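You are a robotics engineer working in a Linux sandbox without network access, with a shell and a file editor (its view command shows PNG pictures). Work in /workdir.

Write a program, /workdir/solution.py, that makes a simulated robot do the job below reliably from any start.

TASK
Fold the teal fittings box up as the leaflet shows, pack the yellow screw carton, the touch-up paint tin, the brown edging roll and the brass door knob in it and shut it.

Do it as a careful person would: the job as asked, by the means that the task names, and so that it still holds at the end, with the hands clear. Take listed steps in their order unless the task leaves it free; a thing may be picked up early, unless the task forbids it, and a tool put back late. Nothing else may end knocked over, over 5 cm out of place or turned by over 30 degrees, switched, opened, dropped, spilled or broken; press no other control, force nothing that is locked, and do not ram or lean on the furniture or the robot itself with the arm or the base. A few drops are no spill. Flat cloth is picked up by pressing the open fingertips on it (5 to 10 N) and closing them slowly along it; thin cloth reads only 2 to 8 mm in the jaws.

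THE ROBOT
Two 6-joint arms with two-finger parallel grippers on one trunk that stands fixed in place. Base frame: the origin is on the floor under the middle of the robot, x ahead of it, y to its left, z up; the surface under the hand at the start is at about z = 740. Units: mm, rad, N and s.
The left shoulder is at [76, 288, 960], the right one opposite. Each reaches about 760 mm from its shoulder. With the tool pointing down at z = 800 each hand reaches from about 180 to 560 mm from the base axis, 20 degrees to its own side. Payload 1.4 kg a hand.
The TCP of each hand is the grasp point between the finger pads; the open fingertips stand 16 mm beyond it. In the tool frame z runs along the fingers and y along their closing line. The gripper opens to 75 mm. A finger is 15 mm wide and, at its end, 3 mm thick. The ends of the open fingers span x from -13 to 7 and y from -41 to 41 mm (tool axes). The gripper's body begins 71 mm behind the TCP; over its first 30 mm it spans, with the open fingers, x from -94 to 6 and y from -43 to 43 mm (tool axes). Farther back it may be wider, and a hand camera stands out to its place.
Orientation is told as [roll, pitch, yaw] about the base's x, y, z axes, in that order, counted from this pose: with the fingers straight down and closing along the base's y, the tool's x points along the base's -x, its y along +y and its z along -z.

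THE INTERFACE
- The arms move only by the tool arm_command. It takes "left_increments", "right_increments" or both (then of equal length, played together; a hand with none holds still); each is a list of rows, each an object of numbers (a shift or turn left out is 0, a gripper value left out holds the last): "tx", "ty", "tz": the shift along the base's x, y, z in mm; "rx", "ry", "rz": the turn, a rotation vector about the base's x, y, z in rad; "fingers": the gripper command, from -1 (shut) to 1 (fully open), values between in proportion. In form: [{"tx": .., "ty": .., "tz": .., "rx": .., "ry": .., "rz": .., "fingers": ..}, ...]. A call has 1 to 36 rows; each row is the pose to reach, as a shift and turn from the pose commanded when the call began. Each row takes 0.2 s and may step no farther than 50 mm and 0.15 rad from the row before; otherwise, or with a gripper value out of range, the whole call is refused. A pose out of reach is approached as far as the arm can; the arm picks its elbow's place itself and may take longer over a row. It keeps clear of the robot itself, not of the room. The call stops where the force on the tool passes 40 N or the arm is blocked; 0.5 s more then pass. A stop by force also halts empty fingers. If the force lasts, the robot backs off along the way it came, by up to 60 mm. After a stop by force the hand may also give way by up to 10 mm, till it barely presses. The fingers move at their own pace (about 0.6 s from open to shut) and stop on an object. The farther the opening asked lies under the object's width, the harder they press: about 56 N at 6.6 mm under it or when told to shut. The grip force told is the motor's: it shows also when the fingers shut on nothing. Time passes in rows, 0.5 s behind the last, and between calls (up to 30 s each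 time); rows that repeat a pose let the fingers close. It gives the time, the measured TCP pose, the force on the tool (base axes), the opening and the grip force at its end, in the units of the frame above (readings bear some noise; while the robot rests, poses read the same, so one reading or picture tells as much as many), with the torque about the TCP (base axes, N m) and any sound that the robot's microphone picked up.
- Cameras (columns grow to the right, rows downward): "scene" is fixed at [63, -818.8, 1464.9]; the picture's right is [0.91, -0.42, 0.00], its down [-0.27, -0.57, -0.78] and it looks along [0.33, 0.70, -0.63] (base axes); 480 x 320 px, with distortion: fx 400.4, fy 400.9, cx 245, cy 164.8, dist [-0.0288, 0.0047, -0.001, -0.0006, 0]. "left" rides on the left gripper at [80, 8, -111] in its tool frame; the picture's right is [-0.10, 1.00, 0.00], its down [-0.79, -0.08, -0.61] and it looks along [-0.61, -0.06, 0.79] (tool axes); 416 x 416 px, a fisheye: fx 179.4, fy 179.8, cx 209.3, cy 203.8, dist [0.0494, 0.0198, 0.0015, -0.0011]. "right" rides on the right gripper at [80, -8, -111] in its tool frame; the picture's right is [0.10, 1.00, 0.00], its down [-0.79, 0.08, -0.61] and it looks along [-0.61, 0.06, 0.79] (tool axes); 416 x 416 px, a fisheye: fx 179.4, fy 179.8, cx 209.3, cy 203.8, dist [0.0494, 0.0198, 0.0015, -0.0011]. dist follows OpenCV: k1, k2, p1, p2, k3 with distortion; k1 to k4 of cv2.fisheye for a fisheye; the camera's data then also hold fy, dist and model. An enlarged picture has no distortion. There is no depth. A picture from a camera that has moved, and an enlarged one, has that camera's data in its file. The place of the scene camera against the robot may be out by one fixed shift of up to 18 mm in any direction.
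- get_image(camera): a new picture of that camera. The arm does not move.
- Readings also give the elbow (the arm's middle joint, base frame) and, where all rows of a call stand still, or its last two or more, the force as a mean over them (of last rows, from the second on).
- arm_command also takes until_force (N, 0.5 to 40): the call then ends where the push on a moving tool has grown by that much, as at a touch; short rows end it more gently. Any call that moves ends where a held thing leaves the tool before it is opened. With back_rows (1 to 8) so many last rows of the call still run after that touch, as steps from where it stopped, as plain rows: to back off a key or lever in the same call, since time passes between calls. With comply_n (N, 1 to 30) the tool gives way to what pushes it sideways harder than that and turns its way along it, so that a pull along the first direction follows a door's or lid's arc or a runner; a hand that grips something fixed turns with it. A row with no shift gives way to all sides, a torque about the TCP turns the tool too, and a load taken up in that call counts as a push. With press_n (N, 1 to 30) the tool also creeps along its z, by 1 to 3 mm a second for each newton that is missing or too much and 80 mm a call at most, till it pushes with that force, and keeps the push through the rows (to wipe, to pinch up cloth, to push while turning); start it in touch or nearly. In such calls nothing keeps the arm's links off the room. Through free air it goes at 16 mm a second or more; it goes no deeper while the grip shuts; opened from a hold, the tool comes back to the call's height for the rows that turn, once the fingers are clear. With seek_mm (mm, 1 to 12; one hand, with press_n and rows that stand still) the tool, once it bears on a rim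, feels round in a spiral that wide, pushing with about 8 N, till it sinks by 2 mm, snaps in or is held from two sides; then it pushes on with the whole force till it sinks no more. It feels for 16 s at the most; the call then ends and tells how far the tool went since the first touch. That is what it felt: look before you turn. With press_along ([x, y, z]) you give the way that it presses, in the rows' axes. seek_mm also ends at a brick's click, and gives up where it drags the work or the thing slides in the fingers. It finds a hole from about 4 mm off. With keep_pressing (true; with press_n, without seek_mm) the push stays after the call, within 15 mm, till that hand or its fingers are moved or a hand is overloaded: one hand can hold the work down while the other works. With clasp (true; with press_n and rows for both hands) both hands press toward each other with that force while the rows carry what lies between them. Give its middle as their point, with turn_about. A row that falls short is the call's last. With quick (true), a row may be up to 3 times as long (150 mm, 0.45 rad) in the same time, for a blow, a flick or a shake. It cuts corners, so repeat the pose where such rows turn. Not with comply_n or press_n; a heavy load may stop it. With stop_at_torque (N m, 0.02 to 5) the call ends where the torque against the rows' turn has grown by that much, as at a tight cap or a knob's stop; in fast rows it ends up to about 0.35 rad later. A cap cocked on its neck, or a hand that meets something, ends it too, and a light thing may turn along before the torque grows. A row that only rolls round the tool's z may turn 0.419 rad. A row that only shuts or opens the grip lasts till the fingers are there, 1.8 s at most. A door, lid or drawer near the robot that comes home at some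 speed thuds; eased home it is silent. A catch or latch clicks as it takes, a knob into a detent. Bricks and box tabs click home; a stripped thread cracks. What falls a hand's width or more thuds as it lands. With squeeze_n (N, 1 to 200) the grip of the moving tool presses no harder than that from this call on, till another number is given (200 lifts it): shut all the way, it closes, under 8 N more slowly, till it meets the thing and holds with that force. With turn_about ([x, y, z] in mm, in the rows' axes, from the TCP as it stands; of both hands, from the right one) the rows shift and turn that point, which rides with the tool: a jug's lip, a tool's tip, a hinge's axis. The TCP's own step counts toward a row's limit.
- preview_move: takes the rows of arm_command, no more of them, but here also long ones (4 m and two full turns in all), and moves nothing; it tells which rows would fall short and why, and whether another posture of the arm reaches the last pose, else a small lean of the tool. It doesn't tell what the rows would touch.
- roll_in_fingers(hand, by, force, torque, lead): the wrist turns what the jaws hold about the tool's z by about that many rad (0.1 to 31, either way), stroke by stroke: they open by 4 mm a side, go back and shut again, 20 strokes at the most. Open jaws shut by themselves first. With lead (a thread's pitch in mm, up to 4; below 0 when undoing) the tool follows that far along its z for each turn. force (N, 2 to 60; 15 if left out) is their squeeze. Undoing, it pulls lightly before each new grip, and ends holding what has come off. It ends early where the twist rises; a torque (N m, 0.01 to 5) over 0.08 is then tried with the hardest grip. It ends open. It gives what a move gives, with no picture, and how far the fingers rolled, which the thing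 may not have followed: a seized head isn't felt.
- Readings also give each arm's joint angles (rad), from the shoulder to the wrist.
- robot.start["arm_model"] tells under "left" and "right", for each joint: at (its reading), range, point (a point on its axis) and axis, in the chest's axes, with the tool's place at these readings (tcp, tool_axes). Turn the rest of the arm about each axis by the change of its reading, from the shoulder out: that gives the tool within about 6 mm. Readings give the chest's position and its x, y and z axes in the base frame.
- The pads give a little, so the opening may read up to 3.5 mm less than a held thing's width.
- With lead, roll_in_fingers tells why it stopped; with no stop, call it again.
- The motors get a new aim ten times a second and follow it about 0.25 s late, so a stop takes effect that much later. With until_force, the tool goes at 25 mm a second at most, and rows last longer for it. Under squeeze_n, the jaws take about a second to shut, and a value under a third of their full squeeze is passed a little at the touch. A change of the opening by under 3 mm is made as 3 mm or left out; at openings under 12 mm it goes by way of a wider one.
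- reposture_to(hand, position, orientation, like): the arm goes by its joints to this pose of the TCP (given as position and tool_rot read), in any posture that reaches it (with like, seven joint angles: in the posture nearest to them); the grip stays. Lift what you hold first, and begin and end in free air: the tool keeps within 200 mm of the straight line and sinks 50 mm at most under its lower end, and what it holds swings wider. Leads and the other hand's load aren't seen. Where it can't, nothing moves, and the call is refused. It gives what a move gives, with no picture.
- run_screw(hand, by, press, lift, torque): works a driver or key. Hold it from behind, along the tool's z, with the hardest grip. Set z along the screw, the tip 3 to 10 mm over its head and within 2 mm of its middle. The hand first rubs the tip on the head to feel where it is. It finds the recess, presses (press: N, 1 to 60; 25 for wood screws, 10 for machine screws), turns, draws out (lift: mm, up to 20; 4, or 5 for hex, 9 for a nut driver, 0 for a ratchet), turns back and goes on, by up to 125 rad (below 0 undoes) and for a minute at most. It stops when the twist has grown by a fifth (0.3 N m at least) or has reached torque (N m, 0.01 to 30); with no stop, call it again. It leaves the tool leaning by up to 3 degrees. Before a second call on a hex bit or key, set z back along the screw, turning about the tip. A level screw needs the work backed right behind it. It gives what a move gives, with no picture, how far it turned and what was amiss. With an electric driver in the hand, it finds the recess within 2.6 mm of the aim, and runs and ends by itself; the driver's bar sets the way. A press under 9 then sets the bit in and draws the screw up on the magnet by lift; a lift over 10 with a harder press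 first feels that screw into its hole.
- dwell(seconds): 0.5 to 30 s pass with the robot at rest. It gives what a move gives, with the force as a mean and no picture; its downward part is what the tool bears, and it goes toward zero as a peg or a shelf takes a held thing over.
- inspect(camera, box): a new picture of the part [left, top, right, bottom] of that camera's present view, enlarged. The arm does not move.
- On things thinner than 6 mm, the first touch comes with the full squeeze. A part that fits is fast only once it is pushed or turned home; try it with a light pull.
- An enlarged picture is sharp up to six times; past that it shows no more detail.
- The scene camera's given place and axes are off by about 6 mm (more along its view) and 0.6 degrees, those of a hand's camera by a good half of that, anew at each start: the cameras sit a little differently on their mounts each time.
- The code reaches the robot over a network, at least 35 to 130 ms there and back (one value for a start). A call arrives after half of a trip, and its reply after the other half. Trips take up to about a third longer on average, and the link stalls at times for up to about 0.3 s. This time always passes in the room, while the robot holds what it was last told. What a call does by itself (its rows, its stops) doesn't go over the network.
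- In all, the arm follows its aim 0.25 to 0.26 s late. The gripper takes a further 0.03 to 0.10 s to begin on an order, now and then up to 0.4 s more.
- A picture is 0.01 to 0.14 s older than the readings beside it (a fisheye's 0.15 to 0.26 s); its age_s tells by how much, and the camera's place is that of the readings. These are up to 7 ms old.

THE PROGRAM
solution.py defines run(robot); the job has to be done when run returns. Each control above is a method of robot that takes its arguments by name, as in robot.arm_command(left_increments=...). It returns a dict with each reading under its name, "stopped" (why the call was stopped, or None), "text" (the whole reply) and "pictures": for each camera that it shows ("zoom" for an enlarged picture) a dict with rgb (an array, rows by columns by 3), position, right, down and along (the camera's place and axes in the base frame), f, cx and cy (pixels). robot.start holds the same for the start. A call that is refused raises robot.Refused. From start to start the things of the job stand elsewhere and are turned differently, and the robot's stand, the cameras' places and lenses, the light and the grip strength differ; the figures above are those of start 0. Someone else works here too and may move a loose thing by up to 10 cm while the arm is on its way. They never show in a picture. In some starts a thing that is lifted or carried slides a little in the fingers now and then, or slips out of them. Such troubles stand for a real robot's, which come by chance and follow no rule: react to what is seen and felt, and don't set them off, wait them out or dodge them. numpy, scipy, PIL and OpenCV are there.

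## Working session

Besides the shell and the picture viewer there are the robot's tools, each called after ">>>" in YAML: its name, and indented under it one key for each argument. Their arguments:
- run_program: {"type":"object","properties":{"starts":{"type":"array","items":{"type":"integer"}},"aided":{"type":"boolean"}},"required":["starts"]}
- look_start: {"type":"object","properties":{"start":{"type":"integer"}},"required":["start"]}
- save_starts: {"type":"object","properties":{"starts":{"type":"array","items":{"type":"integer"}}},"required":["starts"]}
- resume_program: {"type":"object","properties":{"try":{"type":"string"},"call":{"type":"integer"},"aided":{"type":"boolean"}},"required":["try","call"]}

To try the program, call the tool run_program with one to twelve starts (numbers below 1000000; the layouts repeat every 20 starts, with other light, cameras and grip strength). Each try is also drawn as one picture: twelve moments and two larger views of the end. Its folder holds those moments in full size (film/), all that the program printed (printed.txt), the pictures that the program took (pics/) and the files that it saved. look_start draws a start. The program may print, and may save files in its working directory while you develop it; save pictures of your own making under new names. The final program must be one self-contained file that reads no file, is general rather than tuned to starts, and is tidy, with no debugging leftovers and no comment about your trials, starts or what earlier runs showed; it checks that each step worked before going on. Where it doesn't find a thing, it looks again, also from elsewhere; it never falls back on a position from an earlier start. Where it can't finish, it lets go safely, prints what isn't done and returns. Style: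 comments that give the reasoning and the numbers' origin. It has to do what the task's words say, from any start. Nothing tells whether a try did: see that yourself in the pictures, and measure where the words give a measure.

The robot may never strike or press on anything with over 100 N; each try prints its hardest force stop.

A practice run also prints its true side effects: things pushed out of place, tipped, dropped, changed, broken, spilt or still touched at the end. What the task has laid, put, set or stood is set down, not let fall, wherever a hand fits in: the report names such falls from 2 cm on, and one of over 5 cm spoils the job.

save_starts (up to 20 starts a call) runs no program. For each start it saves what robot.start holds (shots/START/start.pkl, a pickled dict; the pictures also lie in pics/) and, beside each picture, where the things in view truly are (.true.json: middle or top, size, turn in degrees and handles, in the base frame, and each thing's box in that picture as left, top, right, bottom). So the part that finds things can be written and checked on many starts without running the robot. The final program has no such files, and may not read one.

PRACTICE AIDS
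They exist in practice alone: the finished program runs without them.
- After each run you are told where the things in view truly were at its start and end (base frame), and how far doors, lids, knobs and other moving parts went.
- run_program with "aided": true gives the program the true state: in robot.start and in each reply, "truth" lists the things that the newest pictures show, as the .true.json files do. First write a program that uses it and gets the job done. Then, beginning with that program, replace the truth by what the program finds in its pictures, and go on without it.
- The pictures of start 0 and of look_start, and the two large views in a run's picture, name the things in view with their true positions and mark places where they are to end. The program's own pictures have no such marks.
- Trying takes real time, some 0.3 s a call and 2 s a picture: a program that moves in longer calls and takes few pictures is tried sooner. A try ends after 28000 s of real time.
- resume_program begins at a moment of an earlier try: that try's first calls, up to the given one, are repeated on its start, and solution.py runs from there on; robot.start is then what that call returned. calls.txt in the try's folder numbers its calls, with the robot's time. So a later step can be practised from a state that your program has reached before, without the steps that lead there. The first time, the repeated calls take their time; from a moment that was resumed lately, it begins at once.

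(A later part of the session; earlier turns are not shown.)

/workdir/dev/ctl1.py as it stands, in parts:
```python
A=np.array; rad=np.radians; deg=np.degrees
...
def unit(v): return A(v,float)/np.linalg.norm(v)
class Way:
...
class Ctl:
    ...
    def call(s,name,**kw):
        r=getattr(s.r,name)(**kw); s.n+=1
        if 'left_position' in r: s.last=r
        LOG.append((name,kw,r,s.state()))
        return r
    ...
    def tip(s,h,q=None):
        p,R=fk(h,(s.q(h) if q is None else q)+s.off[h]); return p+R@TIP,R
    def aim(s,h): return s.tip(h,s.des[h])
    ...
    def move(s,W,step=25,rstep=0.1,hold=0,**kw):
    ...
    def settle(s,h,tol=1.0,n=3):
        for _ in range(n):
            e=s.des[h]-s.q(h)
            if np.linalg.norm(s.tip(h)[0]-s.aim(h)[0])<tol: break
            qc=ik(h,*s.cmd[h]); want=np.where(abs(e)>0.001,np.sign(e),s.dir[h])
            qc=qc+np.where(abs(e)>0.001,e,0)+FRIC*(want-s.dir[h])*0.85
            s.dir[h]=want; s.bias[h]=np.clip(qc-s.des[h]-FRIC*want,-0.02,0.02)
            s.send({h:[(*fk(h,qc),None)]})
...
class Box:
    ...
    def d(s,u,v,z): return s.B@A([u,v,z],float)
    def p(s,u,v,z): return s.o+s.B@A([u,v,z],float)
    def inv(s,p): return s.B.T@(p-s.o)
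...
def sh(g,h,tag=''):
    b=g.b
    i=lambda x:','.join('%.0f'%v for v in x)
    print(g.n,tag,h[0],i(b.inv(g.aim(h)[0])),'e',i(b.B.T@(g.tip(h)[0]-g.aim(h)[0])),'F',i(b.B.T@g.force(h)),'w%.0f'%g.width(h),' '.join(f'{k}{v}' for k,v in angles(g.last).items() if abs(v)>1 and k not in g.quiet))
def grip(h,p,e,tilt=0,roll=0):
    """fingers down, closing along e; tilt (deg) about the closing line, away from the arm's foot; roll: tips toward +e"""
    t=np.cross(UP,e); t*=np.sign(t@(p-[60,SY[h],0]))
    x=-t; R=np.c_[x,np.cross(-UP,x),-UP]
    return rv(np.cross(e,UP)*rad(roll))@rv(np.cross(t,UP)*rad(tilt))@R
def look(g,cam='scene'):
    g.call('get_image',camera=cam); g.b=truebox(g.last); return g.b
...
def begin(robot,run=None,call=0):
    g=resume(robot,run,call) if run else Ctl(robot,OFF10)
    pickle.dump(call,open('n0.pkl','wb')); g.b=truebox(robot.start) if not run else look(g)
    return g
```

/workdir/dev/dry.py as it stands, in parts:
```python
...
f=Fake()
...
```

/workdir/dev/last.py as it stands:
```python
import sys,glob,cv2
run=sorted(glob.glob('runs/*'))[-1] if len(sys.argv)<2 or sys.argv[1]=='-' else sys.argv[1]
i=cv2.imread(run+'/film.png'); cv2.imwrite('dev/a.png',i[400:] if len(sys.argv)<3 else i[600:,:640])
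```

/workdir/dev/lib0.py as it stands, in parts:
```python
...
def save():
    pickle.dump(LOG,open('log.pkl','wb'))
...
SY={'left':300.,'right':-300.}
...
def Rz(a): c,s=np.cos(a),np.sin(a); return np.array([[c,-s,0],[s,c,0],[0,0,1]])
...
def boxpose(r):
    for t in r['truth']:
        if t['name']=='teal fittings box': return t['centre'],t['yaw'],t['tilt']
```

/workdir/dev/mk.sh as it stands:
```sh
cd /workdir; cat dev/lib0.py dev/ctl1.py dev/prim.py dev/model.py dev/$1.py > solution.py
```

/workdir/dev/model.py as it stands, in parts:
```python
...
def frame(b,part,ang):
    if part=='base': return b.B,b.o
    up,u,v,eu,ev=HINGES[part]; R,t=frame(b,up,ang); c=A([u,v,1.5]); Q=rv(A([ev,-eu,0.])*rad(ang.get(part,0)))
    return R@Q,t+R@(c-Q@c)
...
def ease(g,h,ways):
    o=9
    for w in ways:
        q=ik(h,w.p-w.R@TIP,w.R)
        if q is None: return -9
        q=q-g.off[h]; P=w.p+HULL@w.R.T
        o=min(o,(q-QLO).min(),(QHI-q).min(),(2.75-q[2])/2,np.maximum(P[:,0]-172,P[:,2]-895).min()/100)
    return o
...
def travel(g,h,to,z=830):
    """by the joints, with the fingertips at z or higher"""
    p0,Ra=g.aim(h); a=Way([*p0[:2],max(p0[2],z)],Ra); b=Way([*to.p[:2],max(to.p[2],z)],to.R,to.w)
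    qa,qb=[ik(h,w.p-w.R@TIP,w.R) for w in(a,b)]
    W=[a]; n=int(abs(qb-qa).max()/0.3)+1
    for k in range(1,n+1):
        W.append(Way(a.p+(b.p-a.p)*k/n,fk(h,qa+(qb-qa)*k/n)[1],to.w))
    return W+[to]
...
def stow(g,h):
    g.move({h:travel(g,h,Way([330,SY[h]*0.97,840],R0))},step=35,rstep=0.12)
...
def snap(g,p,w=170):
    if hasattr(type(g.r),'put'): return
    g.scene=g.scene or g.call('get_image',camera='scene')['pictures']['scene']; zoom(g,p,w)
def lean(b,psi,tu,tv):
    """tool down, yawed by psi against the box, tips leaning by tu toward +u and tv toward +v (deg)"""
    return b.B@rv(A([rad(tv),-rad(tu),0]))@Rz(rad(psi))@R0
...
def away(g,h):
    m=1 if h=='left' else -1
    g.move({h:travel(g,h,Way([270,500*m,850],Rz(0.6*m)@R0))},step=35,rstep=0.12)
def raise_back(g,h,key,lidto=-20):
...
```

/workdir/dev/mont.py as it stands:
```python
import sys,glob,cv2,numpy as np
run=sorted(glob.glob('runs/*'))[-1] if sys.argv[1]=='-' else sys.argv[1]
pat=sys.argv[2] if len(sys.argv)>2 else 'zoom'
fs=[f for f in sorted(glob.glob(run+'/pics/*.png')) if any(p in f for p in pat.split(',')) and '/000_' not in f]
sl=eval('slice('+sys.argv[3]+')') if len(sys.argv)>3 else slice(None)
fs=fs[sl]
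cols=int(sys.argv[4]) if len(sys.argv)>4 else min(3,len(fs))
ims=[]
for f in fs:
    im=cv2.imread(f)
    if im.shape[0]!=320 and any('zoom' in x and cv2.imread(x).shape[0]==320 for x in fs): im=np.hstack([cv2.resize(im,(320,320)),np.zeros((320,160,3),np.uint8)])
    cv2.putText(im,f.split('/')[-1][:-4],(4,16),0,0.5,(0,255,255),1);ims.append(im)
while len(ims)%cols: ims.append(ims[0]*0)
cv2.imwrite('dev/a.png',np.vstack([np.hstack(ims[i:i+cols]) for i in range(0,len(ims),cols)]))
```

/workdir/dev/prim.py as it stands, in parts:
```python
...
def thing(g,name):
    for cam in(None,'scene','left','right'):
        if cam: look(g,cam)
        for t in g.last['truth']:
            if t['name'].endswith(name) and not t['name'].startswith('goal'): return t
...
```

>>> resume_program:
  try: "runs/034_start10"
  call: 300
  aided: true

```text
start 10: the program ran to its end; ended at 874 s after 73 calls; force stops 0; side effects: none; picture: runs/035_start10/film.png
truly, at the start (base frame, mm): teal fittings box middle [431.0, -42.0, 741.0], turned -97.0 degrees; yellow screw carton middle [265.0, 130.0, 752.0], turned -71.0 degrees; teal fittings box inside top [432.0, -42.0, 743.0], turned -97.0 degrees; touch-up paint tin middle [520.0, 223.0, 755.0], turned 151.0 degrees; brown edging roll middle [305.0, -261.0, 751.0], turned -140.0 degrees; brass door knob middle [456.0, -322.0, 753.0], turned -138.0 degrees; teal fittings box left front ear middle [345.0, 91.0, 742.0], turned to 0.0 degrees (shut 90.0, open 0.0); teal fittings box right front ear middle [314.0, -149.0, 741.0], turned to -0.0 degrees (shut 90.0, open 0.0); teal fittings box right side middle [415.0, -162.0, 741.0], turned to 0.0 degrees (shut 90.0, open 0.0); teal fittings box wall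 top middle [304.0, -26.0, 741.0], turned to -0.0 degrees (shut 90.0, open 0.0); teal fittings box inner wall middle [277.0, -22.0, 741.0], turned to -0.0 degrees (shut 90.0, open 0.0); teal fittings box front wall middle [331.0, -29.0, 741.0], turned to -0.0 degrees (shut 90.0, open 0.0); teal fittings box left side middle [446.0, 78.0, 741.0], turned to 0.0 degrees (shut 90.0, open 0.0); teal fittings box right back ear middle [515.0, -174.0, 742.0], turned to 0.0 degrees (shut 90.0, open 0.0); teal fittings box left back ear middle [545.0, 65.0, 741.0], turned to 0.0 degrees (shut 90.0, open 0.0); teal fittings box back wall middle [531.0, -55.0, 741.0], turned to -0.0 degrees (shut 90.0, open 0.0)
truly, at the end (base frame, mm): teal fittings box middle [287.0, -96.0, 742.0], turned -51.0 degrees; yellow screw carton middle [306.0, 335.0, 752.0], turned -72.0 degrees; teal fittings box inside top [289.0, -95.0, 744.0], turned -51.0 degrees; touch-up paint tin middle [401.0, 334.0, 755.0], turned 150.0 degrees; brown edging roll middle [305.0, -261.0, 751.0], turned -140.0 degrees; brass door knob middle [456.0, -322.0, 753.0], turned -138.0 degrees; teal fittings box right front ear middle [273.0, -194.0, 766.0], turned to 89.6 degrees (shut 90.0, open 0.0); teal fittings box right side middle [348.0, -171.0, 766.0], turned to 89.0 degrees (shut 90.0, open 0.0); teal fittings box wall top middle [230.0, -142.0, 790.0], turned to 85.5 degrees (shut 90.0, open 0.0); teal fittings box front wall middle [228.0, -144.0, 766.0], turned to 89.4 degrees (shut 90.0, open 0.0); teal fittings box inner wall middle [233.0, -140.0, 766.0], turned to 93.6 degrees (shut 90.0, open 0.0); teal fittings box left lid wing middle [379.0, 99.0, 775.0], turned to 85.9 degrees (shut 90.0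, open 0.0); teal fittings box right back ear middle [389.0, -103.0, 767.0], turned to 87.2 degrees (shut 90.0, open 0.0); teal fittings box lid flap middle [494.0, 71.0, 791.0], turned to 75.1 degrees (shut 90.0, open 0.0); teal fittings box back wall middle [366.0, -32.0, 742.0], turned to -1.6 degrees (shut 90.0, open 0.0); teal fittings box left back ear middle [303.0, 6.0, 766.0], turned to 84.2 degrees (shut 90.0, open 0.0)
truly, parts that move: teal fittings box left front ear turns from 90 (shut) to 0 (open) degrees: 0 at the start, 0 to 0 on the way, 0 at the end; teal fittings box right front ear turns from 90 (shut) to 0 (open) degrees: -0 at the start, -0 to 89.8 on the way, 89.6 at the end; teal fittings box right side turns from 90 (shut) to 0 (open) degrees: 0 at the start, 0 to 89.6 on the way, 89 at the end; teal fittings box wall top turns from 90 (shut) to 0 (open) degrees: -0 at the start, -0 to 86.3 on the way, 85.5 at the end; teal fittings box inner wall turns from 90 (shut) to 0 (open) degrees: -0 at the start, -0 to 93.6 on the way, 93.6 at the end; teal fittings box front wall turns from 90 (shut) to 0 (open) degrees: -0 at the start, -0 to 89.4 on the way, 89.4 at the end; teal fittings box left side turns from 90 (shut) to 0 (open) degrees: 0 at the start, 0 to 91.6 on the way, 91.3 at the end; teal fittings box right back ear turns from 90 (shut) to 0 (open) degrees: 0 at the start, 0 to 151.6 on the way, 87.2 at the end
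,29 e 2,-1,1 F -0,0,0 w2 lbe83 llw86 rlw86 rbe86
310 round r 38,84,28 e 4,-2,4 F -1,-0,-3 w2 lbe147 lid3 llw86 bw-4 rlw86
311 held r 38,84,28 e 4,-0,4 F -1,-0,-2 w2 lbe148 lid3 llw86 bw-4 rlw86
312 free r 75,62,74 e 2,1,1 F -0,0,1 w20 lbe87 llw86 rlw86 rbe86
([323.0, -81.0, 742.0], -47.0, 0)
lbe 0.07 1 0 87 162
318 gripped r 75,60,29 e 1,1,-4 F -1,-0,1 w2 lbe87 llw86 rlw86 rbe86
319 round r 37,86,28 e 11,14,0 F -3,-3,-1 w3 lbe137 lid2 llw86 bw-4 rlw86
320 held r 37,86,28 e 10,16,-0 F -3,-3,-1 w3 lbe139 lid3 llw86 bw-4 rlw86
321 free r 75,62,74 e -2,7,-3 F 0,-1,0 w20 lbe84 llw86 rlw86 rbe86
([291.0, -62.0, 742.0], -57.0, 0)
lbe 0.07 1 0 84 166
327 gripped r 77,60,29 e 0,-1,-2 F -0,-0,0 w2 lbe84 llw86 rlw86 rbe86
328 round r 36,89,27 e 7,7,3 F -2,-1,-4 w3 lbe142 lid2 llw86 bw-5 rlw86
329 held r 36,89,27 e 7,9,3 F -1,-2,-3 w3 lbe143 lid2 llw86 bw-5 rlw86
330 free r 75,62,74 e -3,5,-2 F 0,-1,1 w20 lbe84 llw86 rlw86 rbe86
([270.0, -46.0, 742.0], -63.0, 0)
rbe 0.07 -1 0 86 158
336 gripped r 76,-60,29 e -2,0,-4 F -1,-1,3 w2 rbe86 llw86 rlw86 lbe84
337 round r 38,-84,28 e 21,-8,1 F -5,1,-1 w3 rbe134 lid2 llw86 bw-6 rlw86
338 held r 38,-84,28 e 20,-9,1 F -4,1,-1 w3 rbe136 lid2 llw86 bw-5 rlw86
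339 free r 75,-62,74 e 1,-1,-1 F -0,-0,0 w20 rbe85 llw86 rlw86 lbe84
([281.0, -67.0, 742.0], -56.0, 0)
rbe 0.07 -1 0 85 162
344 gripped r 77,-60,29 e -1,-0,0 F 0,-0,1 w2 rbe85 llw86 rlw86 lbe84
345 round r 37,-86,28 e 12,1,5 F -2,-1,-3 w3 rbe145 lid2 llw86 bw-5 rlw86
346 held r 37,-86,28 e 12,-1,4 F -2,-0,-3 w3 rbe146 lid2 llw86 bw-5 rlw86
347 free r 75,-62,74 e 1,-4,0 F 0,1,-1 w20 rbe84 llw86 rlw86 lbe84
([290.0, -79.0, 742.0], -52.0, 0)
rbe 0.07 -1 0 84 166
353 gripped r 77,-60,29 e -0,2,1 F -0,-1,2 w2 rbe84 llw86 rlw86 lbe84
354 round r 36,-89,27 e 7,5,4 F -1,-1,-3 w3 rbe151 lid2 llw86 bw-4 rlw86
355 held r 36,-89,27 e 7,4,4 F -1,-1,-3 w3 rbe152 lid2 llw86 bw-4 rlw86
356 free r 75,-62,74 e 1,-3,2 F -0,0,1 w20 rbe87 llw86 rlw86 lbe84
([296.0, -86.0, 742.0], -50.0, 0)
ears 359
back [(0.01, 1, 20), (0.14, -1, 0), (0.18, -1, 10)]
364 gripped l 205,93,21 e 1,-0,-0 F 0,0,1 w2 llw86 lbe84 rlw86
365 45 l 153,93,106 e -0,-3,3 F -0,0,2 w2 llw86 lid26 lbe84 bw11 rlw86
([288.0, -98.0, 751.0], -50.0, 7)
366 58 l 128,93,121 e 0,-3,2 F -1,1,2 w2 llw86 lid38 lbe84 bw11 rlw86
([285.0, -102.0, 752.0], -50.0, 8)
367 held l 128,93,121 e 0,-3,2 F -1,0,1 w2 llw86 lid38 lbe84 bw11 rlw86
368 free l 144,96,136 e 1,-1,4 F -0,0,1 w24 llw86 lbe84 lid13 bw-2
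([287.0, -96.0, 742.0], -51.0, 0)
back 370
```

```bash
cd /workdir; python3 - <<'E'
import pickle,sys
sys.path.insert(0,'dev')
for run in('025','028','029','034','035'):
    L=pickle.load(open(f'runs/{run}_start10/log.pkl','rb')); n0=pickle.load(open(f'runs/{run}_start10/n0.pkl','rb'))
    prev=None
    print(run)
    for i,e in enumerate(L):
        a={''.join(w[0] for w in t['name'][18:].split()) if t['name'][18:]!='lid' else 'lid':round(t['now'],1) for t in e[2].get('truth',[]) if 'now' in t}
        ks=('fw','lfe','rfe','ls','rs') if run<'030' else('bw','lid','lbe','rbe','ls','rs')
        a={k:a[k] for k in ks if k in a}
        if a!=prev and (a.get('fw',0)>3 and a.get('fw',0)<88 or a.get('bw',0)>3): print('  ',n0+i,a)
        prev=a
E
```

```text
025
   153 {'fw': 13.1, 'lfe': 86.0, 'rfe': 86.2, 'ls': 84.8, 'rs': 85.2}
   154 {'fw': 37.9, 'lfe': 86.0, 'rfe': 86.2, 'ls': 85.0, 'rs': 85.2}
   155 {'fw': 38.1, 'lfe': 86.0, 'rfe': 86.2, 'ls': 85.1, 'rs': 85.2}
   156 {'fw': 16.1, 'lfe': 86.0, 'rfe': 86.2, 'ls': 85.4}
   157 {'fw': 16.1, 'lfe': 86.0, 'rfe': 86.2, 'ls': 85.2, 'rs': 85.2}
   163 {'fw': 42.6, 'lfe': 86.0, 'rfe': 86.2, 'ls': 85.2, 'rs': 85.2}
   166 {'fw': 79.0, 'lfe': 88.0, 'rfe': 88.0, 'ls': 84.8, 'rs': 84.9}
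028
029
   158 {'fw': 16.1, 'lfe': 86.0, 'rfe': 86.2, 'ls': 85.2, 'rs': 85.2}
034
   307 {'bw': 11.2, 'lid': 29.8, 'lbe': 83.3, 'ls': 89.0, 'rs': 89.0}
   308 {'bw': 10.8, 'lid': 70.8, 'lbe': 83.3, 'rbe': 85.7, 'ls': 89.0, 'rs': 89.0}
   309 {'bw': 9.9, 'lid': 71.5, 'lbe': 83.3, 'rbe': 85.6, 'ls': 89.0, 'rs': 89.0}
035
   365 {'bw': 11.2, 'lid': 26.2, 'lbe': 84.2, 'ls': 91.4, 'rs': 89.0}
   366 {'bw': 11.0, 'lid': 38.3, 'lbe': 84.2, 'ls': 91.3, 'rs': 89.0}
   367 {'bw': 11.0, 'lid': 38.4, 'lbe': 84.2, 'ls': 91.3, 'rs': 89.0}
```

```bash
cd /workdir; cat >> dev/model.py <<'E'
def pack(g,h,name,u,v,e2,wd,z=9):
    t=thing(g,name); b=g.b; p=A([*t['centre'][:2],740+z]); to=b.p(u,v,z+3.5); foot=A([60,SY[h],0])
    if 'carton' in name: e=Rz(rad(t['yaw']))@[0,1.,0]
    else: e=np.cross(UP,unit((p-foot)*[1,1,0]))
    R=grip(h,p,e,20); R2=grip(h,to,b.d(*e2),20)
    g.move({h:travel(g,h,Way(p+UP*35,R,75),815)},step=35,rstep=0.12); g.settle(h,1.5)
    g.move({h:[Way(p,R)]},step=12); g.move({h:Way(p,R,0)},hold=5,squeeze_n=25); sh(g,h,name)
    g.move({h:travel(g,h,Way(to+UP*55,R2),815)},step=25,rstep=0.12); g.settle(h,1.5); sh(g,h,'over')
    g.move({h:[Way(to,R2),Way(to,R2)]},step=10); sh(g,h,'down')
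    g.move({h:[Way(to,R2,wd+9),Way(to,R2),Way(to,R2),Way(to+UP*70,R2)]},step=12,squeeze_n=200)
    t=thing(g,name); print(name,g.b.inv(A(t['centre'])),boxpose(g.last))
E
cat > dev/e9.py <<'E'
def run(robot):
    try:
        g=begin(robot,'034_start10',300); g.quiet='ls rs lfe rfe fw wt iw lf llw rlw'.split()
        pack(g,'left','carton',31,45,(1,0,0),42); pack(g,'left','tin',-27,40,(1,0,0),42); stow(g,'left')
        pack(g,'right','roll',33,-42,(0,1,0),54); pack(g,'right','knob',-25,-42,(0,1,0),32); stow(g,'right'); print('packed',g.n)
        raise_back(g,'left','llw',-32); stow(g,'left'); print('back',g.n); look(g); snap(g,g.b.p(60,0,50),260)
    finally: save()
E
sh dev/mk.sh e9; python3 dev/dry.py 034_start10:300 v 2>&1 | grep -v "^[0-9]\|^(\[" | tail -30
```

```text
BODY near 319 left row 24 6
BODY near 320 left row 0 6
BODY near 326 right row 6 8
BODY near 327 right row 0 8
BODY near 328 right row 1 7
BODY near 329 right row 0 7
carton [278.6 314.   12. ] ([331.0, -84.0, 741.0], -45.0, 0)
tin [345.1 246.1  15. ] ([331.0, -84.0, 741.0], -45.0, 0)
roll [-143.5 -106.8   11. ] ([331.0, -84.0, 741.0], -45.0, 0)
knob [ -79.9 -256.7   13. ] ([331.0, -84.0, 741.0], -45.0, 0)
packed 351
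back [(0.17, 1, 0), (0.17, 1, 10), (0.06, 1, 20), (0.1, -1, 0), (0.18, -1, 10)]
back 362
dry ok 363 calls 723 s
```

>>> resume_program:
  try: "runs/034_start10"
  call: 300
  aided: true

```text
start 10: the program ran to its end; ended at 775 s after 57 calls; force stops 0; side effects: none; picture: runs/036_start10/film.png
truly, at the start (base frame, mm): teal fittings box middle [431.0, -42.0, 741.0], turned -97.0 degrees; yellow screw carton middle [265.0, 130.0, 752.0], turned -71.0 degrees; teal fittings box inside top [432.0, -42.0, 743.0], turned -97.0 degrees; touch-up paint tin middle [520.0, 223.0, 755.0], turned 151.0 degrees; brown edging roll middle [305.0, -261.0, 751.0], turned -140.0 degrees; brass door knob middle [456.0, -322.0, 753.0], turned -138.0 degrees; teal fittings box left front ear middle [345.0, 91.0, 742.0], turned to 0.0 degrees (shut 90.0, open 0.0); teal fittings box right front ear middle [314.0, -149.0, 741.0], turned to -0.0 degrees (shut 90.0, open 0.0); teal fittings box right side middle [415.0, -162.0, 741.0], turned to 0.0 degrees (shut 90.0, open 0.0); teal fittings box wall top middle [304.0, -26.0, 741.0], turned to -0.0 degrees (shut 90.0, open 0.0); teal fittings box inner wall middle [277.0, -22.0, 741.0], turned to -0.0 degrees (shut 90.0, open 0.0); teal fittings box front wall middle [331.0, -29.0, 741.0], turned to -0.0 degrees (shut 90.0, open 0.0); teal fittings box left side middle [446.0, 78.0, 741.0], turned to 0.0 degrees (shut 90.0, open 0.0); teal fittings box right back ear middle [515.0, -174.0, 742.0], turned to 0.0 degrees (shut 90.0, open 0.0); teal fittings box left back ear middle [545.0, 65.0, 741.0], turned to 0.0 degrees (shut 90.0, open 0.0); teal fittings box back wall middle [531.0, -55.0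, 741.0], turned to -0.0 degrees (shut 90.0, open 0.0)
truly, at the end (base frame, mm): teal fittings box middle [325.0, -96.0, 741.0], turned -45.0 degrees; yellow screw carton middle [315.0, -40.0, 755.0], turned -46.0 degrees; teal fittings box inside top [326.0, -95.0, 743.0], turned -45.0 degrees; touch-up paint tin middle [277.0, -82.0, 758.0], turned 100.0 degrees; brown edging roll middle [376.0, -106.0, 754.0], turned -104.0 degrees; brass door knob middle [333.0, -148.0, 756.0], turned -90.0 degrees; teal fittings box right side middle [393.0, -165.0, 766.0], turned to 89.0 degrees (shut 90.0, open 0.0); teal fittings box wall top middle [273.0, -148.0, 790.0], turned to 86.2 degrees (shut 90.0, open 0.0); teal fittings box front wall middle [270.0, -150.0, 766.0], turned to 89.4 degrees (shut 90.0, open 0.0); teal fittings box inner wall middle [276.0, -145.0, 766.0], turned to 93.0 degrees (shut 90.0, open 0.0); teal fittings box left lid wing middle [397.0, 105.0, 783.0], turned to 85.0 degrees (shut 90.0, open 0.0); teal fittings box right back ear middle [428.0, -93.0, 766.0], turned to 85.6 degrees (shut 90.0, open 0.0); teal fittings box lid flap middle [510.0, 86.0, 801.0], turned to 85.9 degrees (shut 90.0, open 0.0); teal fittings box left side middle [257.0, -27.0, 766.0], turned to 89.0 degrees (shut 90.0, open 0.0); teal fittings box lid middle [463.0, 40.0, 764.0], turned to 8.0 degrees (shut 90.0, open 0.0); teal fittings box left back ear middle [331.0, 7.0, 766.0], turned to 83.3 degrees (shut 90.0, open 0.0)
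truly, parts that move: teal fittings box left front ear turns from 90 (shut) to 0 (open) degrees: 0 at the start, 0 to 0 on the way, 0 at the end; teal fittings box right front ear turns from 90 (shut) to 0 (open) degrees: -0 at the start, -0 to -0 on the way, -0 at the end; teal fittings box right side turns from 90 (shut) to 0 (open) degrees: 0 at the start, 0 to 89 on the way, 89 at the end; teal fittings box wall top turns from 90 (shut) to 0 (open) degrees: -0 at the start, -0 to 86.2 on the way, 86.2 at the end; teal fittings box inner wall turns from 90 (shut) to 0 (open) degrees: -0 at the start, -0 to 93 on the way, 93 at the end; teal fittings box front wall turns from 90 (shut) to 0 (open) degrees: -0 at the start, -0 to 89.4 on the way, 89.4 at the end; teal fittings box left side turns from 90 (shut) to 0 (open) degrees: 0 at the start, 0 to 89 on the way, 89 at the end; teal fittings box right back ear turns from 90 (shut) to 0 (open) degrees: 0 at the start, 0 to 85.7 on the way, 85.6 at the end
307 carton l 279,314,9 e -4,2,-3 F -0,1,6 w42 rbe86 lbe83
311 over l 31,45,67 e 0,-5,1 F -0,1,3 w42 lbe83 rbe86
312 down l 31,45,13 e -0,-2,0 F -0,0,1 w42 lbe83 rbe86
carton [31.8 47.4 15. ] ([331.0, -84.0, 741.0], -45.0, 0)
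318 tin l 345,246,9 e -1,1,-1 F -1,0,3 w40 rbe86
320 over l -27,40,68 e -1,-1,-1 F 0,0,1 w40 lbe83 rbe86
321 down l -27,40,12 e -0,1,3 F -0,-1,-2 w40 lbe83 rbe86
tin [-24.   43.8  18. ] ([331.0, -84.0, 741.0], -45.0, 0)
326 roll r -144,-107,9 e -1,0,0 F -0,1,3 w53 rbe86 lbe83
329 over r 33,-42,67 e 1,-0,-0 F -0,0,1 w53 rbe86 lbe83
330 down r 33,-42,12 e 0,2,1 F 0,-0,0 w53 rbe86 lbe83
roll [ 29.7 -42.4  14. ] ([331.0, -84.0, 741.0], -45.0, 0)
337 knob r -80,-257,9 e -0,-0,-3 F -1,0,2 w30 rbe86 lbe83
340 over r -25,-42,68 e 0,1,1 F -0,-0,1 w30 rbe86 lbe83
341 down r -25,-42,12 e -2,2,-0 F 1,-1,0 w30 rbe86 lbe83
knob [-31.1 -42.4  16. ] ([331.0, -84.0, 741.0], -45.0, 0)
packed 343
back [(0.17, 1, 0), (0.17, 1, 10), (0.06, 1, 20), (0.1, -1, 0), (0.18, -1, 10)]
348 gripped l 205,93,21 e -1,-1,2 F 0,-0,-1 w2 lbe83
349 45 l 153,93,106 e -0,1,4 F -0,-0,0 w2 lid21 lbe83 bw18
([327.0, -91.0, 749.0], -45.0, 6)
350 58 l 128,93,121 e 1,1,-1 F -2,1,3 w2 lid28 lbe83 bw24
([325.0, -94.0, 748.0], -45.0, 5)
351 held l 128,93,121 e 0,-0,0 F -1,1,2 w2 lid28 lbe83 bw25
352 free l 144,96,136 e -2,-2,2 F -0,0,1 w24 lbe83 lid8 bw6
([325.0, -96.0, 741.0], -45.0, 0)
back 354
```

```bash
cd /workdir; cat >> dev/model.py <<'E'
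def shut_lid(g,bw0,lid0,v=40):
    b=g.b; R=lean(b,0-90,35,0); R=max([lean(b,psi,35,0) for psi in(-90,90)],key=lambda R:ease(g,'right',[Way(b.p(-73,-50,52),R)]))
    y=R[:,1]*np.sign(R[:,1][2]); p=b.p(-73.2,-50,51.1)+y*5.5; h='right'
    g.move({h:travel(g,h,Way(p+UP*40,R,5),830)+[Way(p+UP*10,R)]},step=30,rstep=0.12); g.settle(h,1)
    g.move({h:[Way(p,R),Way(p,R,None,-UP*8)]},step=8); sh(g,h,'holder'); h='left'
    def at(th,out=0):
        bw=min(88,bw0+(th-bw0-lid0)*0.85); Rl,t=frame(b,'lid',dict(bw=bw,lid=th-bw))
        rho=np.interp(th,[15,95,170],[50,5,8]); Rt=lean(b,-90,-rho,-15); y=Rt[:,1]*np.sign(Rt[:,1]@b.d(1,0,0))
        if th<=90: tip=t+Rl@[269,v,0]+Rt[:,2]*20+y*4.5
        else: tip=t+Rl@[np.interp(th,[90,150],[248,215]),v,0]+y*3*abs(np.sin(rad(th)))
        return Way(tip+b.d(out,0,0),Rt,0)
    t0=bw0+lid0; s=at(t0,15)
    g.move({h:travel(g,h,s,830)},step=25,rstep=0.12); g.settle(h,1.5); sh(g,h,'behind')
    for t1 in(60,90,120,150,160,167,173):
        g.move({h:[at(t) for t in np.linspace(t0,t1,int((t1-t0)/6)+2)]},step=15); sh(g,h,t1); t0=t1
        if t1 in(150,167): print(boxpose(g.last)); snap(g,b.p(0,0,50),200)
    g.move({'right':[Way(p,R),Way(p-R[:,2]*50,R)]},step=15); stow(g,'right'); sh(g,h,'holder off')
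    e=at(180); g.move({h:[e,Way(e.p,e.R,None,-UP*6)]},step=5); sh(g,h,'pressed'); snap(g,b.p(0,0,50),200)
    g.move({h:[e,Way(e.p+UP*12,e.R)]},step=5); look(g); sh(g,h,'eased')
    g.move({h:[Way(e.p+UP*70,e.R)]},step=10); look(g); sh(g,h,'free'); snap(g,b.p(0,0,50),200)
E
cat > dev/e9.py <<'E'
def run(robot):
    try:
        g=begin(robot,'036_start10',354); g.quiet='ls rs lfe rfe fw wt iw'.split()
        shut_lid(g,6,8)
    finally: save()
E
sh dev/mk.sh e9; python3 dev/dry.py 036_start10:354 v 2>&1 | grep -v "^[0-9]\|^(\[" | tail -30
```

```text
BODY near 359 right row 4 7
Traceback (most recent call last):
  File "/workdir/dev/dry.py", line 58, in <module>
    with contextlib.redirect_stdout(sys.stdout if len(sys.argv)>2 else io.StringIO()): runpy.run_path(src)['run'](f)
                                                                                       ~~~~~~~~~~~~~~~~~~~~~~~~~~^^^
  File "/workdir/solution.py", line 556, in run
    shut_lid(g,6,8)
    ~~~~~~~~^^^^^^^
  File "/workdir/solution.py", line 545, in shut_lid
    g.move({h:travel(g,h,s,830)},step=25,rstep=0.12); g.settle(h,1.5); sh(g,h,'behind')
              ~~~~~~^^^^^^^^^^^
  File "/workdir/solution.py", line 392, in travel
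    W=[a]; n=int(abs(qb-qa).max()/0.3)+1
                     ~~^~~
TypeError: unsupported operand type(s) for -: 'NoneType' and 'float'
```

```bash
cd /workdir; sed -i 's/rho=np.interp(th,\[15,95,170\],\[50,5,8\]); Rt=lean(b,-90,-rho,-15)/rho=np.interp(th,[15,95,170],[35,5,8]); Rt=lean(b,-90,-rho,np.interp(th,[15,95],[-38,-15]))/' dev/model.py; sh dev/mk.sh e9; python3 dev/dry.py 036_start10:354 v 2>&1 | grep -v "^[0-9]\|^(\[" | tail -30
```

```text
BODY near 359 right row 4 7
BODY near 360 right row 0 7
BODY near 361 right row 0 7
BODY near 362 right row 0 7
BODY near 363 right row 0 7
BODY near 364 right row 0 7
BODY near 365 right row 0 7
BODY near 366 right row 0 7
BODY near 367 right row 0 7
BODY near 368 right row 0 7
BODY near 369 right row 0 7
BODY near 370 right row 0 7
BODY near 371 right row 0 7
dry ok 378 calls 799 s
```

>>> resume_program:
  try: "runs/036_start10"
  call: 354
  aided: true

```text
start 10: the program ran to its end; ended at 814 s after 28 calls; force stops 0; side effects: spares lid is still touched; picture: runs/037_start10/film.png
truly, at the start (base frame, mm): teal fittings box middle [431.0, -42.0, 741.0], turned -97.0 degrees; yellow screw carton middle [265.0, 130.0, 752.0], turned -71.0 degrees; teal fittings box inside top [432.0, -42.0, 743.0], turned -97.0 degrees; touch-up paint tin middle [520.0, 223.0, 755.0], turned 151.0 degrees; brown edging roll middle [305.0, -261.0, 751.0], turned -140.0 degrees; brass door knob middle [456.0, -322.0, 753.0], turned -138.0 degrees; teal fittings box left front ear middle [345.0, 91.0, 742.0], turned to 0.0 degrees (shut 90.0, open 0.0); teal fittings box right front ear middle [314.0, -149.0, 741.0], turned to -0.0 degrees (shut 90.0, open 0.0); teal fittings box right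 side middle [415.0, -162.0, 741.0], turned to 0.0 degrees (shut 90.0, open 0.0); teal fittings box wall top middle [304.0, -26.0, 741.0], turned to -0.0 degrees (shut 90.0, open 0.0); teal fittings box inner wall middle [277.0, -22.0, 741.0], turned to -0.0 degrees (shut 90.0, open 0.0); teal fittings box front wall middle [331.0, -29.0, 741.0], turned to -0.0 degrees (shut 90.0, open 0.0); teal fittings box left side middle [446.0, 78.0, 741.0], turned to 0.0 degrees (shut 90.0, open 0.0); teal fittings box right back ear middle [515.0, -174.0, 742.0], turned to 0.0 degrees (shut 90.0, open 0.0); teal fittings box left back ear middle [545.0, 65.0, 741.0], turned to 0.0 degrees (shut 90.0, open 0.0); teal fittings box back wall middle [531.0, -55.0, 741.0], turned to -0.0 degrees (shut 90.0, open 0.0)
truly, at the end (base frame, mm): teal fittings box middle [325.0, -96.0, 741.0], turned -45.0 degrees; yellow screw carton middle [315.0, -40.0, 755.0], turned -45.0 degrees; teal fittings box inside top [327.0, -95.0, 743.0], turned -45.0 degrees; touch-up paint tin middle [277.0, -82.0, 758.0], turned 100.0 degrees; brown edging roll middle [377.0, -106.0, 754.0], turned -104.0 degrees; brass door knob middle [334.0, -148.0, 756.0], turned -90.0 degrees; teal fittings box lid flap middle [288.0, -134.0, 875.0], turned to 22.3 degrees (shut 90.0, open 0.0); teal fittings box lid middle [343.0, -79.0, 830.0], turned to 62.7 degrees (shut 90.0, open 0.0); teal fittings box left lid wing middle [268.0, -22.0, 817.0], turned to 86.8 degrees (shut 90.0, open 0.0); teal fittings box wall top middle [273.0, -148.0, 790.0], turned to 86.1 degrees (shut 90.0, open 0.0); teal fittings box left side middle [257.0, -28.0, 766.0], turned to 89.0 degrees (shut 90.0, open 0.0); teal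 fittings box inner wall middle [276.0, -145.0, 766.0], turned to 93.0 degrees (shut 90.0, open 0.0); teal fittings box left back ear middle [328.0, 5.0, 766.0], turned to 89.0 degrees (shut 90.0, open 0.0); teal fittings box front wall middle [271.0, -150.0, 766.0], turned to 89.4 degrees (shut 90.0, open 0.0); teal fittings box back wall middle [382.0, -40.0, 765.0], turned to 82.4 degrees (shut 90.0, open 0.0); teal fittings box right lid wing middle [399.0, -154.0, 817.0], turned to 86.8 degrees (shut 90.0, open 0.0)
truly, parts that move: teal fittings box left front ear turns from 90 (shut) to 0 (open) degrees: 0 at the start, 0 to 0 on the way, 0 at the end; teal fittings box right front ear turns from 90 (shut) to 0 (open) degrees: -0 at the start, -0 to -0 on the way, -0 at the end; teal fittings box right side turns from 90 (shut) to 0 (open) degrees: 0 at the start, 0 to 89 on the way, 89 at the end; teal fittings box wall top turns from 90 (shut) to 0 (open) degrees: -0 at the start, -0 to 86.2 on the way, 86.1 at the end; teal fittings box inner wall turns from 90 (shut) to 0 (open) degrees: -0 at the start, -0 to 93 on the way, 93 at the end; teal fittings box front wall turns from 90 (shut) to 0 (open) degrees: -0 at the start, -0 to 89.4 on the way, 89.4 at the end; teal fittings box left side turns from 90 (shut) to 0 (open) degrees: 0 at the start, 0 to 89 on the way, 89 at the end; teal fittings box right back ear turns from 90 (shut) to 0 (open) degrees: 0 at the start, 0 to 90 on the way, 89 at the end
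360 holder r -69,-50,54 e -7,3,-6 F -3,-1,-2 w5 rbe86 bw6 lbe83 llw85 lf86
363 behind l 273,28,25 e -0,1,1 F -0,0,0 w0 lf86 lid8 llw85 rlw86 rbe86
364 60 l 182,31,141 e 7,-1,1 F -1,1,1 w0 lf86 lid30 llw85 rlw86 rbe86
365 90 l 96,34,172 e 5,-1,2 F -1,1,1 w0 lf86 lid40 llw85 rlw86 rbe86 lbe86
366 120 l 29,40,143 e 4,1,2 F -1,0,0 w0 lf86 lid42 llw85 rlw86 lbe89
367 150 l 2,40,96 e -1,1,6 F -0,0,-0 w0 lid57 llw87 lf86 rlw87 lbe90
([325.0, -96.0, 741.0], -45.0, 0)
370 160 l -5,40,82 e -1,0,6 F -0,-1,-2 w0 lid67 lf86 llw87 rlw87 lbe90 bw90 rbe90
371 167 l -9,40,71 e 3,0,16 F -2,-4,-8 w0 lid68 lf85 llw87 rlw87 lbe90 bw90 rbe90
([325.0, -96.0, 741.0], -45.0, 0)
373 173 l -11,40,62 e 4,0,24 F -3,-6,-13 w0 lid68 lf85 llw87 rlw87 lbe90 bw90 rbe90
375 holder off l -11,40,62 e 0,-0,9 F -1,-1,-3 w0 lid79 llw87 lf22 lbe90 bw90 rlw87 rbe90
376 pressed l -12,40,51 e -0,0,5 F -0,-0,-7 w0 lid88 llw88 lf8 lbe90 bw90 rlw88 rbe90
379 eased l -13,41,63 e 0,-0,2 F -0,1,0 w0 lid84 llw88 lf22 lbe90 bw90 rlw88 rbe90
381 free l -12,40,121 e 2,3,1 F -0,0,0 w0 lf22 lid63 llw87 lbe89 bw82 rlw87 rbe89
```

```bash
cd /workdir; python3 dev/mont.py - zoom 0,99 2
```

```text
(no output)
```

View /workdir/dev/a.png

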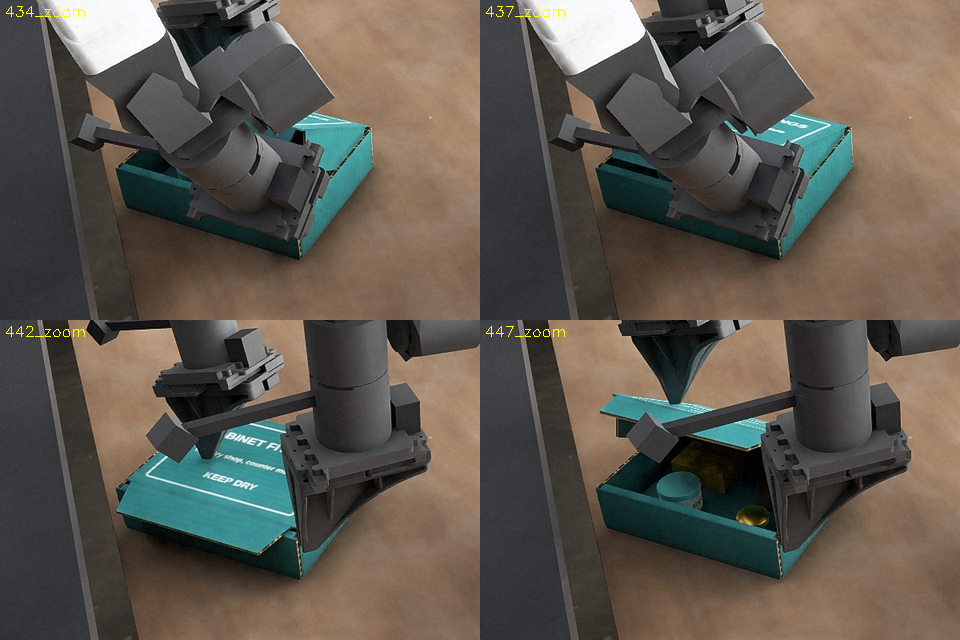

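```bash
cd /workdir; cat > dev/e9.py <<'E'
def run(robot):
    try:
        g=begin(robot,'037_start10',367); g.quiet='ls rs lfe rfe fw wt iw lbe rbe'.split(); b=g.b; h='left'
        Rt=lean(b,-90,-8,-15)
        def at(eps): Rl,t=frame(b,'lid',dict(bw=90,lid=90-eps)); return Way(t+Rl@[215,40,0],Rt,0)
        R=g.aim('right')[1]; f=lambda u,z:Way(b.p(u,-50,z),R,0)
        g.move({'right':[Way(g.tip('right')[0],R),f(-95,60),f(-92,76)],h:at(21)},step=12); g.settle('right',1); g.settle(h,1); sh(g,h,21)
        g.move({'right':f(-59,76)},step=6); sh(g,'right','flap in'); snap(g,b.p(0,0,50),200)
        g.move({'right':f(-63,62),h:at(9)},step=3); sh(g,h,9); sh(g,'right')
        g.move({'right':[f(-90,70),f(-110,110)]},step=15); away(g,'right'); sh(g,h,'off')
        e=at(0); g.move({h:[e,Way(e.p,e.R,None,-UP*6)]},step=5); sh(g,h,'pressed')
        g.move({h:[e,Way(e.p+UP*12,e.R)]},step=5); look(g); sh(g,h,'eased')
        g.move({h:[Way(e.p+UP*90,e.R)]},step=10); look(g); sh(g,h,'free'); g.call('dwell',seconds=20); look(g,'left'); sh(g,h,'later')
    finally: save()
E
sh dev/mk.sh e9; python3 dev/dry.py 037_start10:367 v 2>&1 | grep -v "^[0-9]\|^(\[" | tail -30
```

```text
dry ok 386 calls 814 s
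```

>>> resume_program:
  try: "runs/037_start10"
  call: 367
  aided: true

```text
start 10: the program ran to its end; ended at 840 s after 19 calls; force stops 0; side effects: none; picture: runs/038_start10/film.png
truly, at the start (base frame, mm): teal fittings box middle [431.0, -42.0, 741.0], turned -97.0 degrees; yellow screw carton middle [265.0, 130.0, 752.0], turned -71.0 degrees; teal fittings box inside top [432.0, -42.0, 743.0], turned -97.0 degrees; touch-up paint tin middle [520.0, 223.0, 755.0], turned 151.0 degrees; brown edging roll middle [305.0, -261.0, 751.0], turned -140.0 degrees; brass door knob middle [456.0, -322.0, 753.0], turned -138.0 degrees; teal fittings box left front ear middle [345.0, 91.0, 742.0], turned to 0.0 degrees (shut 90.0, open 0.0); teal fittings box right front ear middle [314.0, -149.0, 741.0], turned to -0.0 degrees (shut 90.0, open 0.0); teal fittings box right side middle [415.0, -162.0, 741.0], turned to 0.0 degrees (shut 90.0, open 0.0); teal fittings box wall top middle [304.0, -26.0, 741.0], turned to -0.0 degrees (shut 90.0, open 0.0); teal fittings box inner wall middle [277.0, -22.0, 741.0], turned to -0.0 degrees (shut 90.0, open 0.0); teal fittings box front wall middle [331.0, -29.0, 741.0], turned to -0.0 degrees (shut 90.0, open 0.0); teal fittings box left side middle [446.0, 78.0, 741.0], turned to 0.0 degrees (shut 90.0, open 0.0); teal fittings box right back ear middle [515.0, -174.0, 742.0], turned to 0.0 degrees (shut 90.0, open 0.0); teal fittings box left back ear middle [545.0, 65.0, 741.0], turned to 0.0 degrees (shut 90.0, open 0.0); teal fittings box back wall middle [531.0, -55.0, 741.0], turned to -0.0 degrees (shut 90.0, open 0.0)
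truly, at the end (base frame, mm): teal fittings box middle [325.0, -96.0, 741.0], turned -45.0 degrees; touch-up paint tin middle [277.0, -82.0, 758.0], turned 100.0 degrees; teal fittings box lid middle [329.0, -92.0, 787.0], turned to 91.9 degrees (shut 90.0, open 0.0); teal fittings box wall top middle [273.0, -148.0, 790.0], turned to 86.1 degrees (shut 90.0, open 0.0); teal fittings box left lid wing middle [262.0, -28.0, 769.0], turned to 87.8 degrees (shut 90.0, open 0.0); teal fittings box left side middle [257.0, -27.0, 766.0], turned to 89.5 degrees (shut 90.0, open 0.0); teal fittings box lid flap middle [278.0, -143.0, 765.0], turned to 88.3 degrees (shut 90.0, open 0.0); teal fittings box inner wall middle [276.0, -145.0, 766.0], turned to 93.0 degrees (shut 90.0, open 0.0); teal fittings box front wall middle [271.0, -150.0, 766.0], turned to 89.4 degrees (shut 90.0, open 0.0); teal fittings box back wall middle [380.0, -42.0, 766.0], turned to 89.8 degrees (shut 90.0, open 0.0); teal fittings box right lid wing middle [393.0, -160.0, 769.0], turned to 87.8 degrees (shut 90.0, open 0.0); teal fittings box right side middle [394.0, -165.0, 766.0], turned to 89.5 degrees (shut 90.0, open 0.0); fittings box leaflet middle [713.0, -415.0, 873.0], turned -90.0 degrees; pin-on hinge middle [428.0, -905.0, 759.0], turned -90.0 degrees
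truly, parts that move: teal fittings box left front ear turns from 90 (shut) to 0 (open) degrees: 0 at the start, 0 to 0 on the way, 0 at the end; teal fittings box right front ear turns from 90 (shut) to 0 (open) degrees: -0 at the start, -0 to -0 on the way, -0 at the end; teal fittings box right side turns from 90 (shut) to 0 (open) degrees: 0 at the start, 0 to 89.5 on the way, 89.5 at the end; teal fittings box wall top turns from 90 (shut) to 0 (open) degrees: -0 at the start, -0 to 86.2 on the way, 86.1 at the end; teal fittings box inner wall turns from 90 (shut) to 0 (open) degrees: -0 at the start, -0 to 93 on the way, 93 at the end; teal fittings box front wall turns from 90 (shut) to 0 (open) degrees: -0 at the start, -0 to 89.4 on the way, 89.4 at the end; teal fittings box left side turns from 90 (shut) to 0 (open) degrees: 0 at the start, 0 to 89.5 on the way, 89.5 at the end; teal fittings box right back ear turns from 90 (shut) to 0 (open) degrees: 0 at the start, 0 to 86.5 on the way, 86.5 at the end
373 21 l -7,40,83 e -0,1,-1 F -0,-0,-0 w0 lid72 llw87 lf86 rlw87 bw90
374 flap in r -59,-50,76 e -7,2,-6 F 1,0,-0 w0 lid72 lf99 llw87 rlw87
377 9 l -13,40,65 e 0,1,2 F -1,-0,-1 w0 lid82 lf96 llw88 rlw87
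377  r -63,-50,62 e -6,4,-6 F -1,-1,3 w0 lid82 lf96 llw88 rlw87
379 off l -13,40,65 e -0,1,1 F -1,-0,-1 w0 lid82 llw87 lf96 bw90 rlw87
380 pressed l -14,40,51 e 0,1,-1 F -0,0,-6 w0 lid92 llw88 lf88 bw90 rlw88
382 eased l -14,40,63 e 0,3,-5 F -0,0,1 w0 lid92 llw88 lf88 bw90 rlw88
384 free l -14,40,141 e -1,2,-3 F -0,0,1 w0 lid92 llw88 lf88 bw90 rlw88
386 later l -14,40,141 e -2,1,-0 F -0,-0,0 w0 lid92 llw88 lf88 bw90 rlw88
```

```bash
cd /workdir; python3 dev/last.py; grep -i "heard\|sound" runs/038_start10/printed.txt | head; python3 - <<'E'
import pickle
L=pickle.load(open('/workdir/runs/038_start10/log.pkl','rb'))
for e in L[-8:-5]: print(e[0],[k for k in e[2] if not k.startswith(('left','right'))], list(e[2].get('pictures',{})))
print(L[-7][2]['text'])
E
```

```text
arm_command ['stopped', 'text', 't', 'chest position', 'chest axes', 'truth', 'pictures'] []
arm_command ['stopped', 'text', 't', 'chest position', 'chest axes', 'truth', 'pictures'] []
arm_command ['stopped', 'text', 't', 'chest position', 'chest axes', 'truth', 'pictures'] []
t: 815.1
left_position: [282.7, -81.2, 807.6]
left_tool_rot: [-0.131, -0.283, -0.741]
left_contact_force: [2.1, -1.4, 9.5]
left_moment: [0.09, 0.07, -0.06]
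left_gripper_width: 0.0
left_gripper_force: 44.9
left_joint angles: [0.997, 0.679, 0.0, 1.613, 0.543, 1.513, 0.244]
left_elbow: [160.9, 144.2, 1165.1]
right_position: [270.5, -504.8, 866.1]
right_tool_rot: [-0.011, -0.002, -0.517]
right_contact_force: [-3.1, 2.5, -0.9]
right_moment: [-0.02, -0.09, -0.02]
right_gripper_width: 0.0
right_gripper_force: 45.1
right_joint angles: [-0.735, 0.33, 0.0, 1.904, 0.904, 1.58, -0.218]
right_elbow: [138.3, -371.0, 1209.9]
left joints allow a turn about the tool's z of: [2.269, -1.745]
chest position: [-0.1, 0.0, 960.1]
chest axes: [[1.0, 0.0, 0.0001], [0.0, 1.0, 0.0], [-0.0001, 0.0, 1.0]]
```

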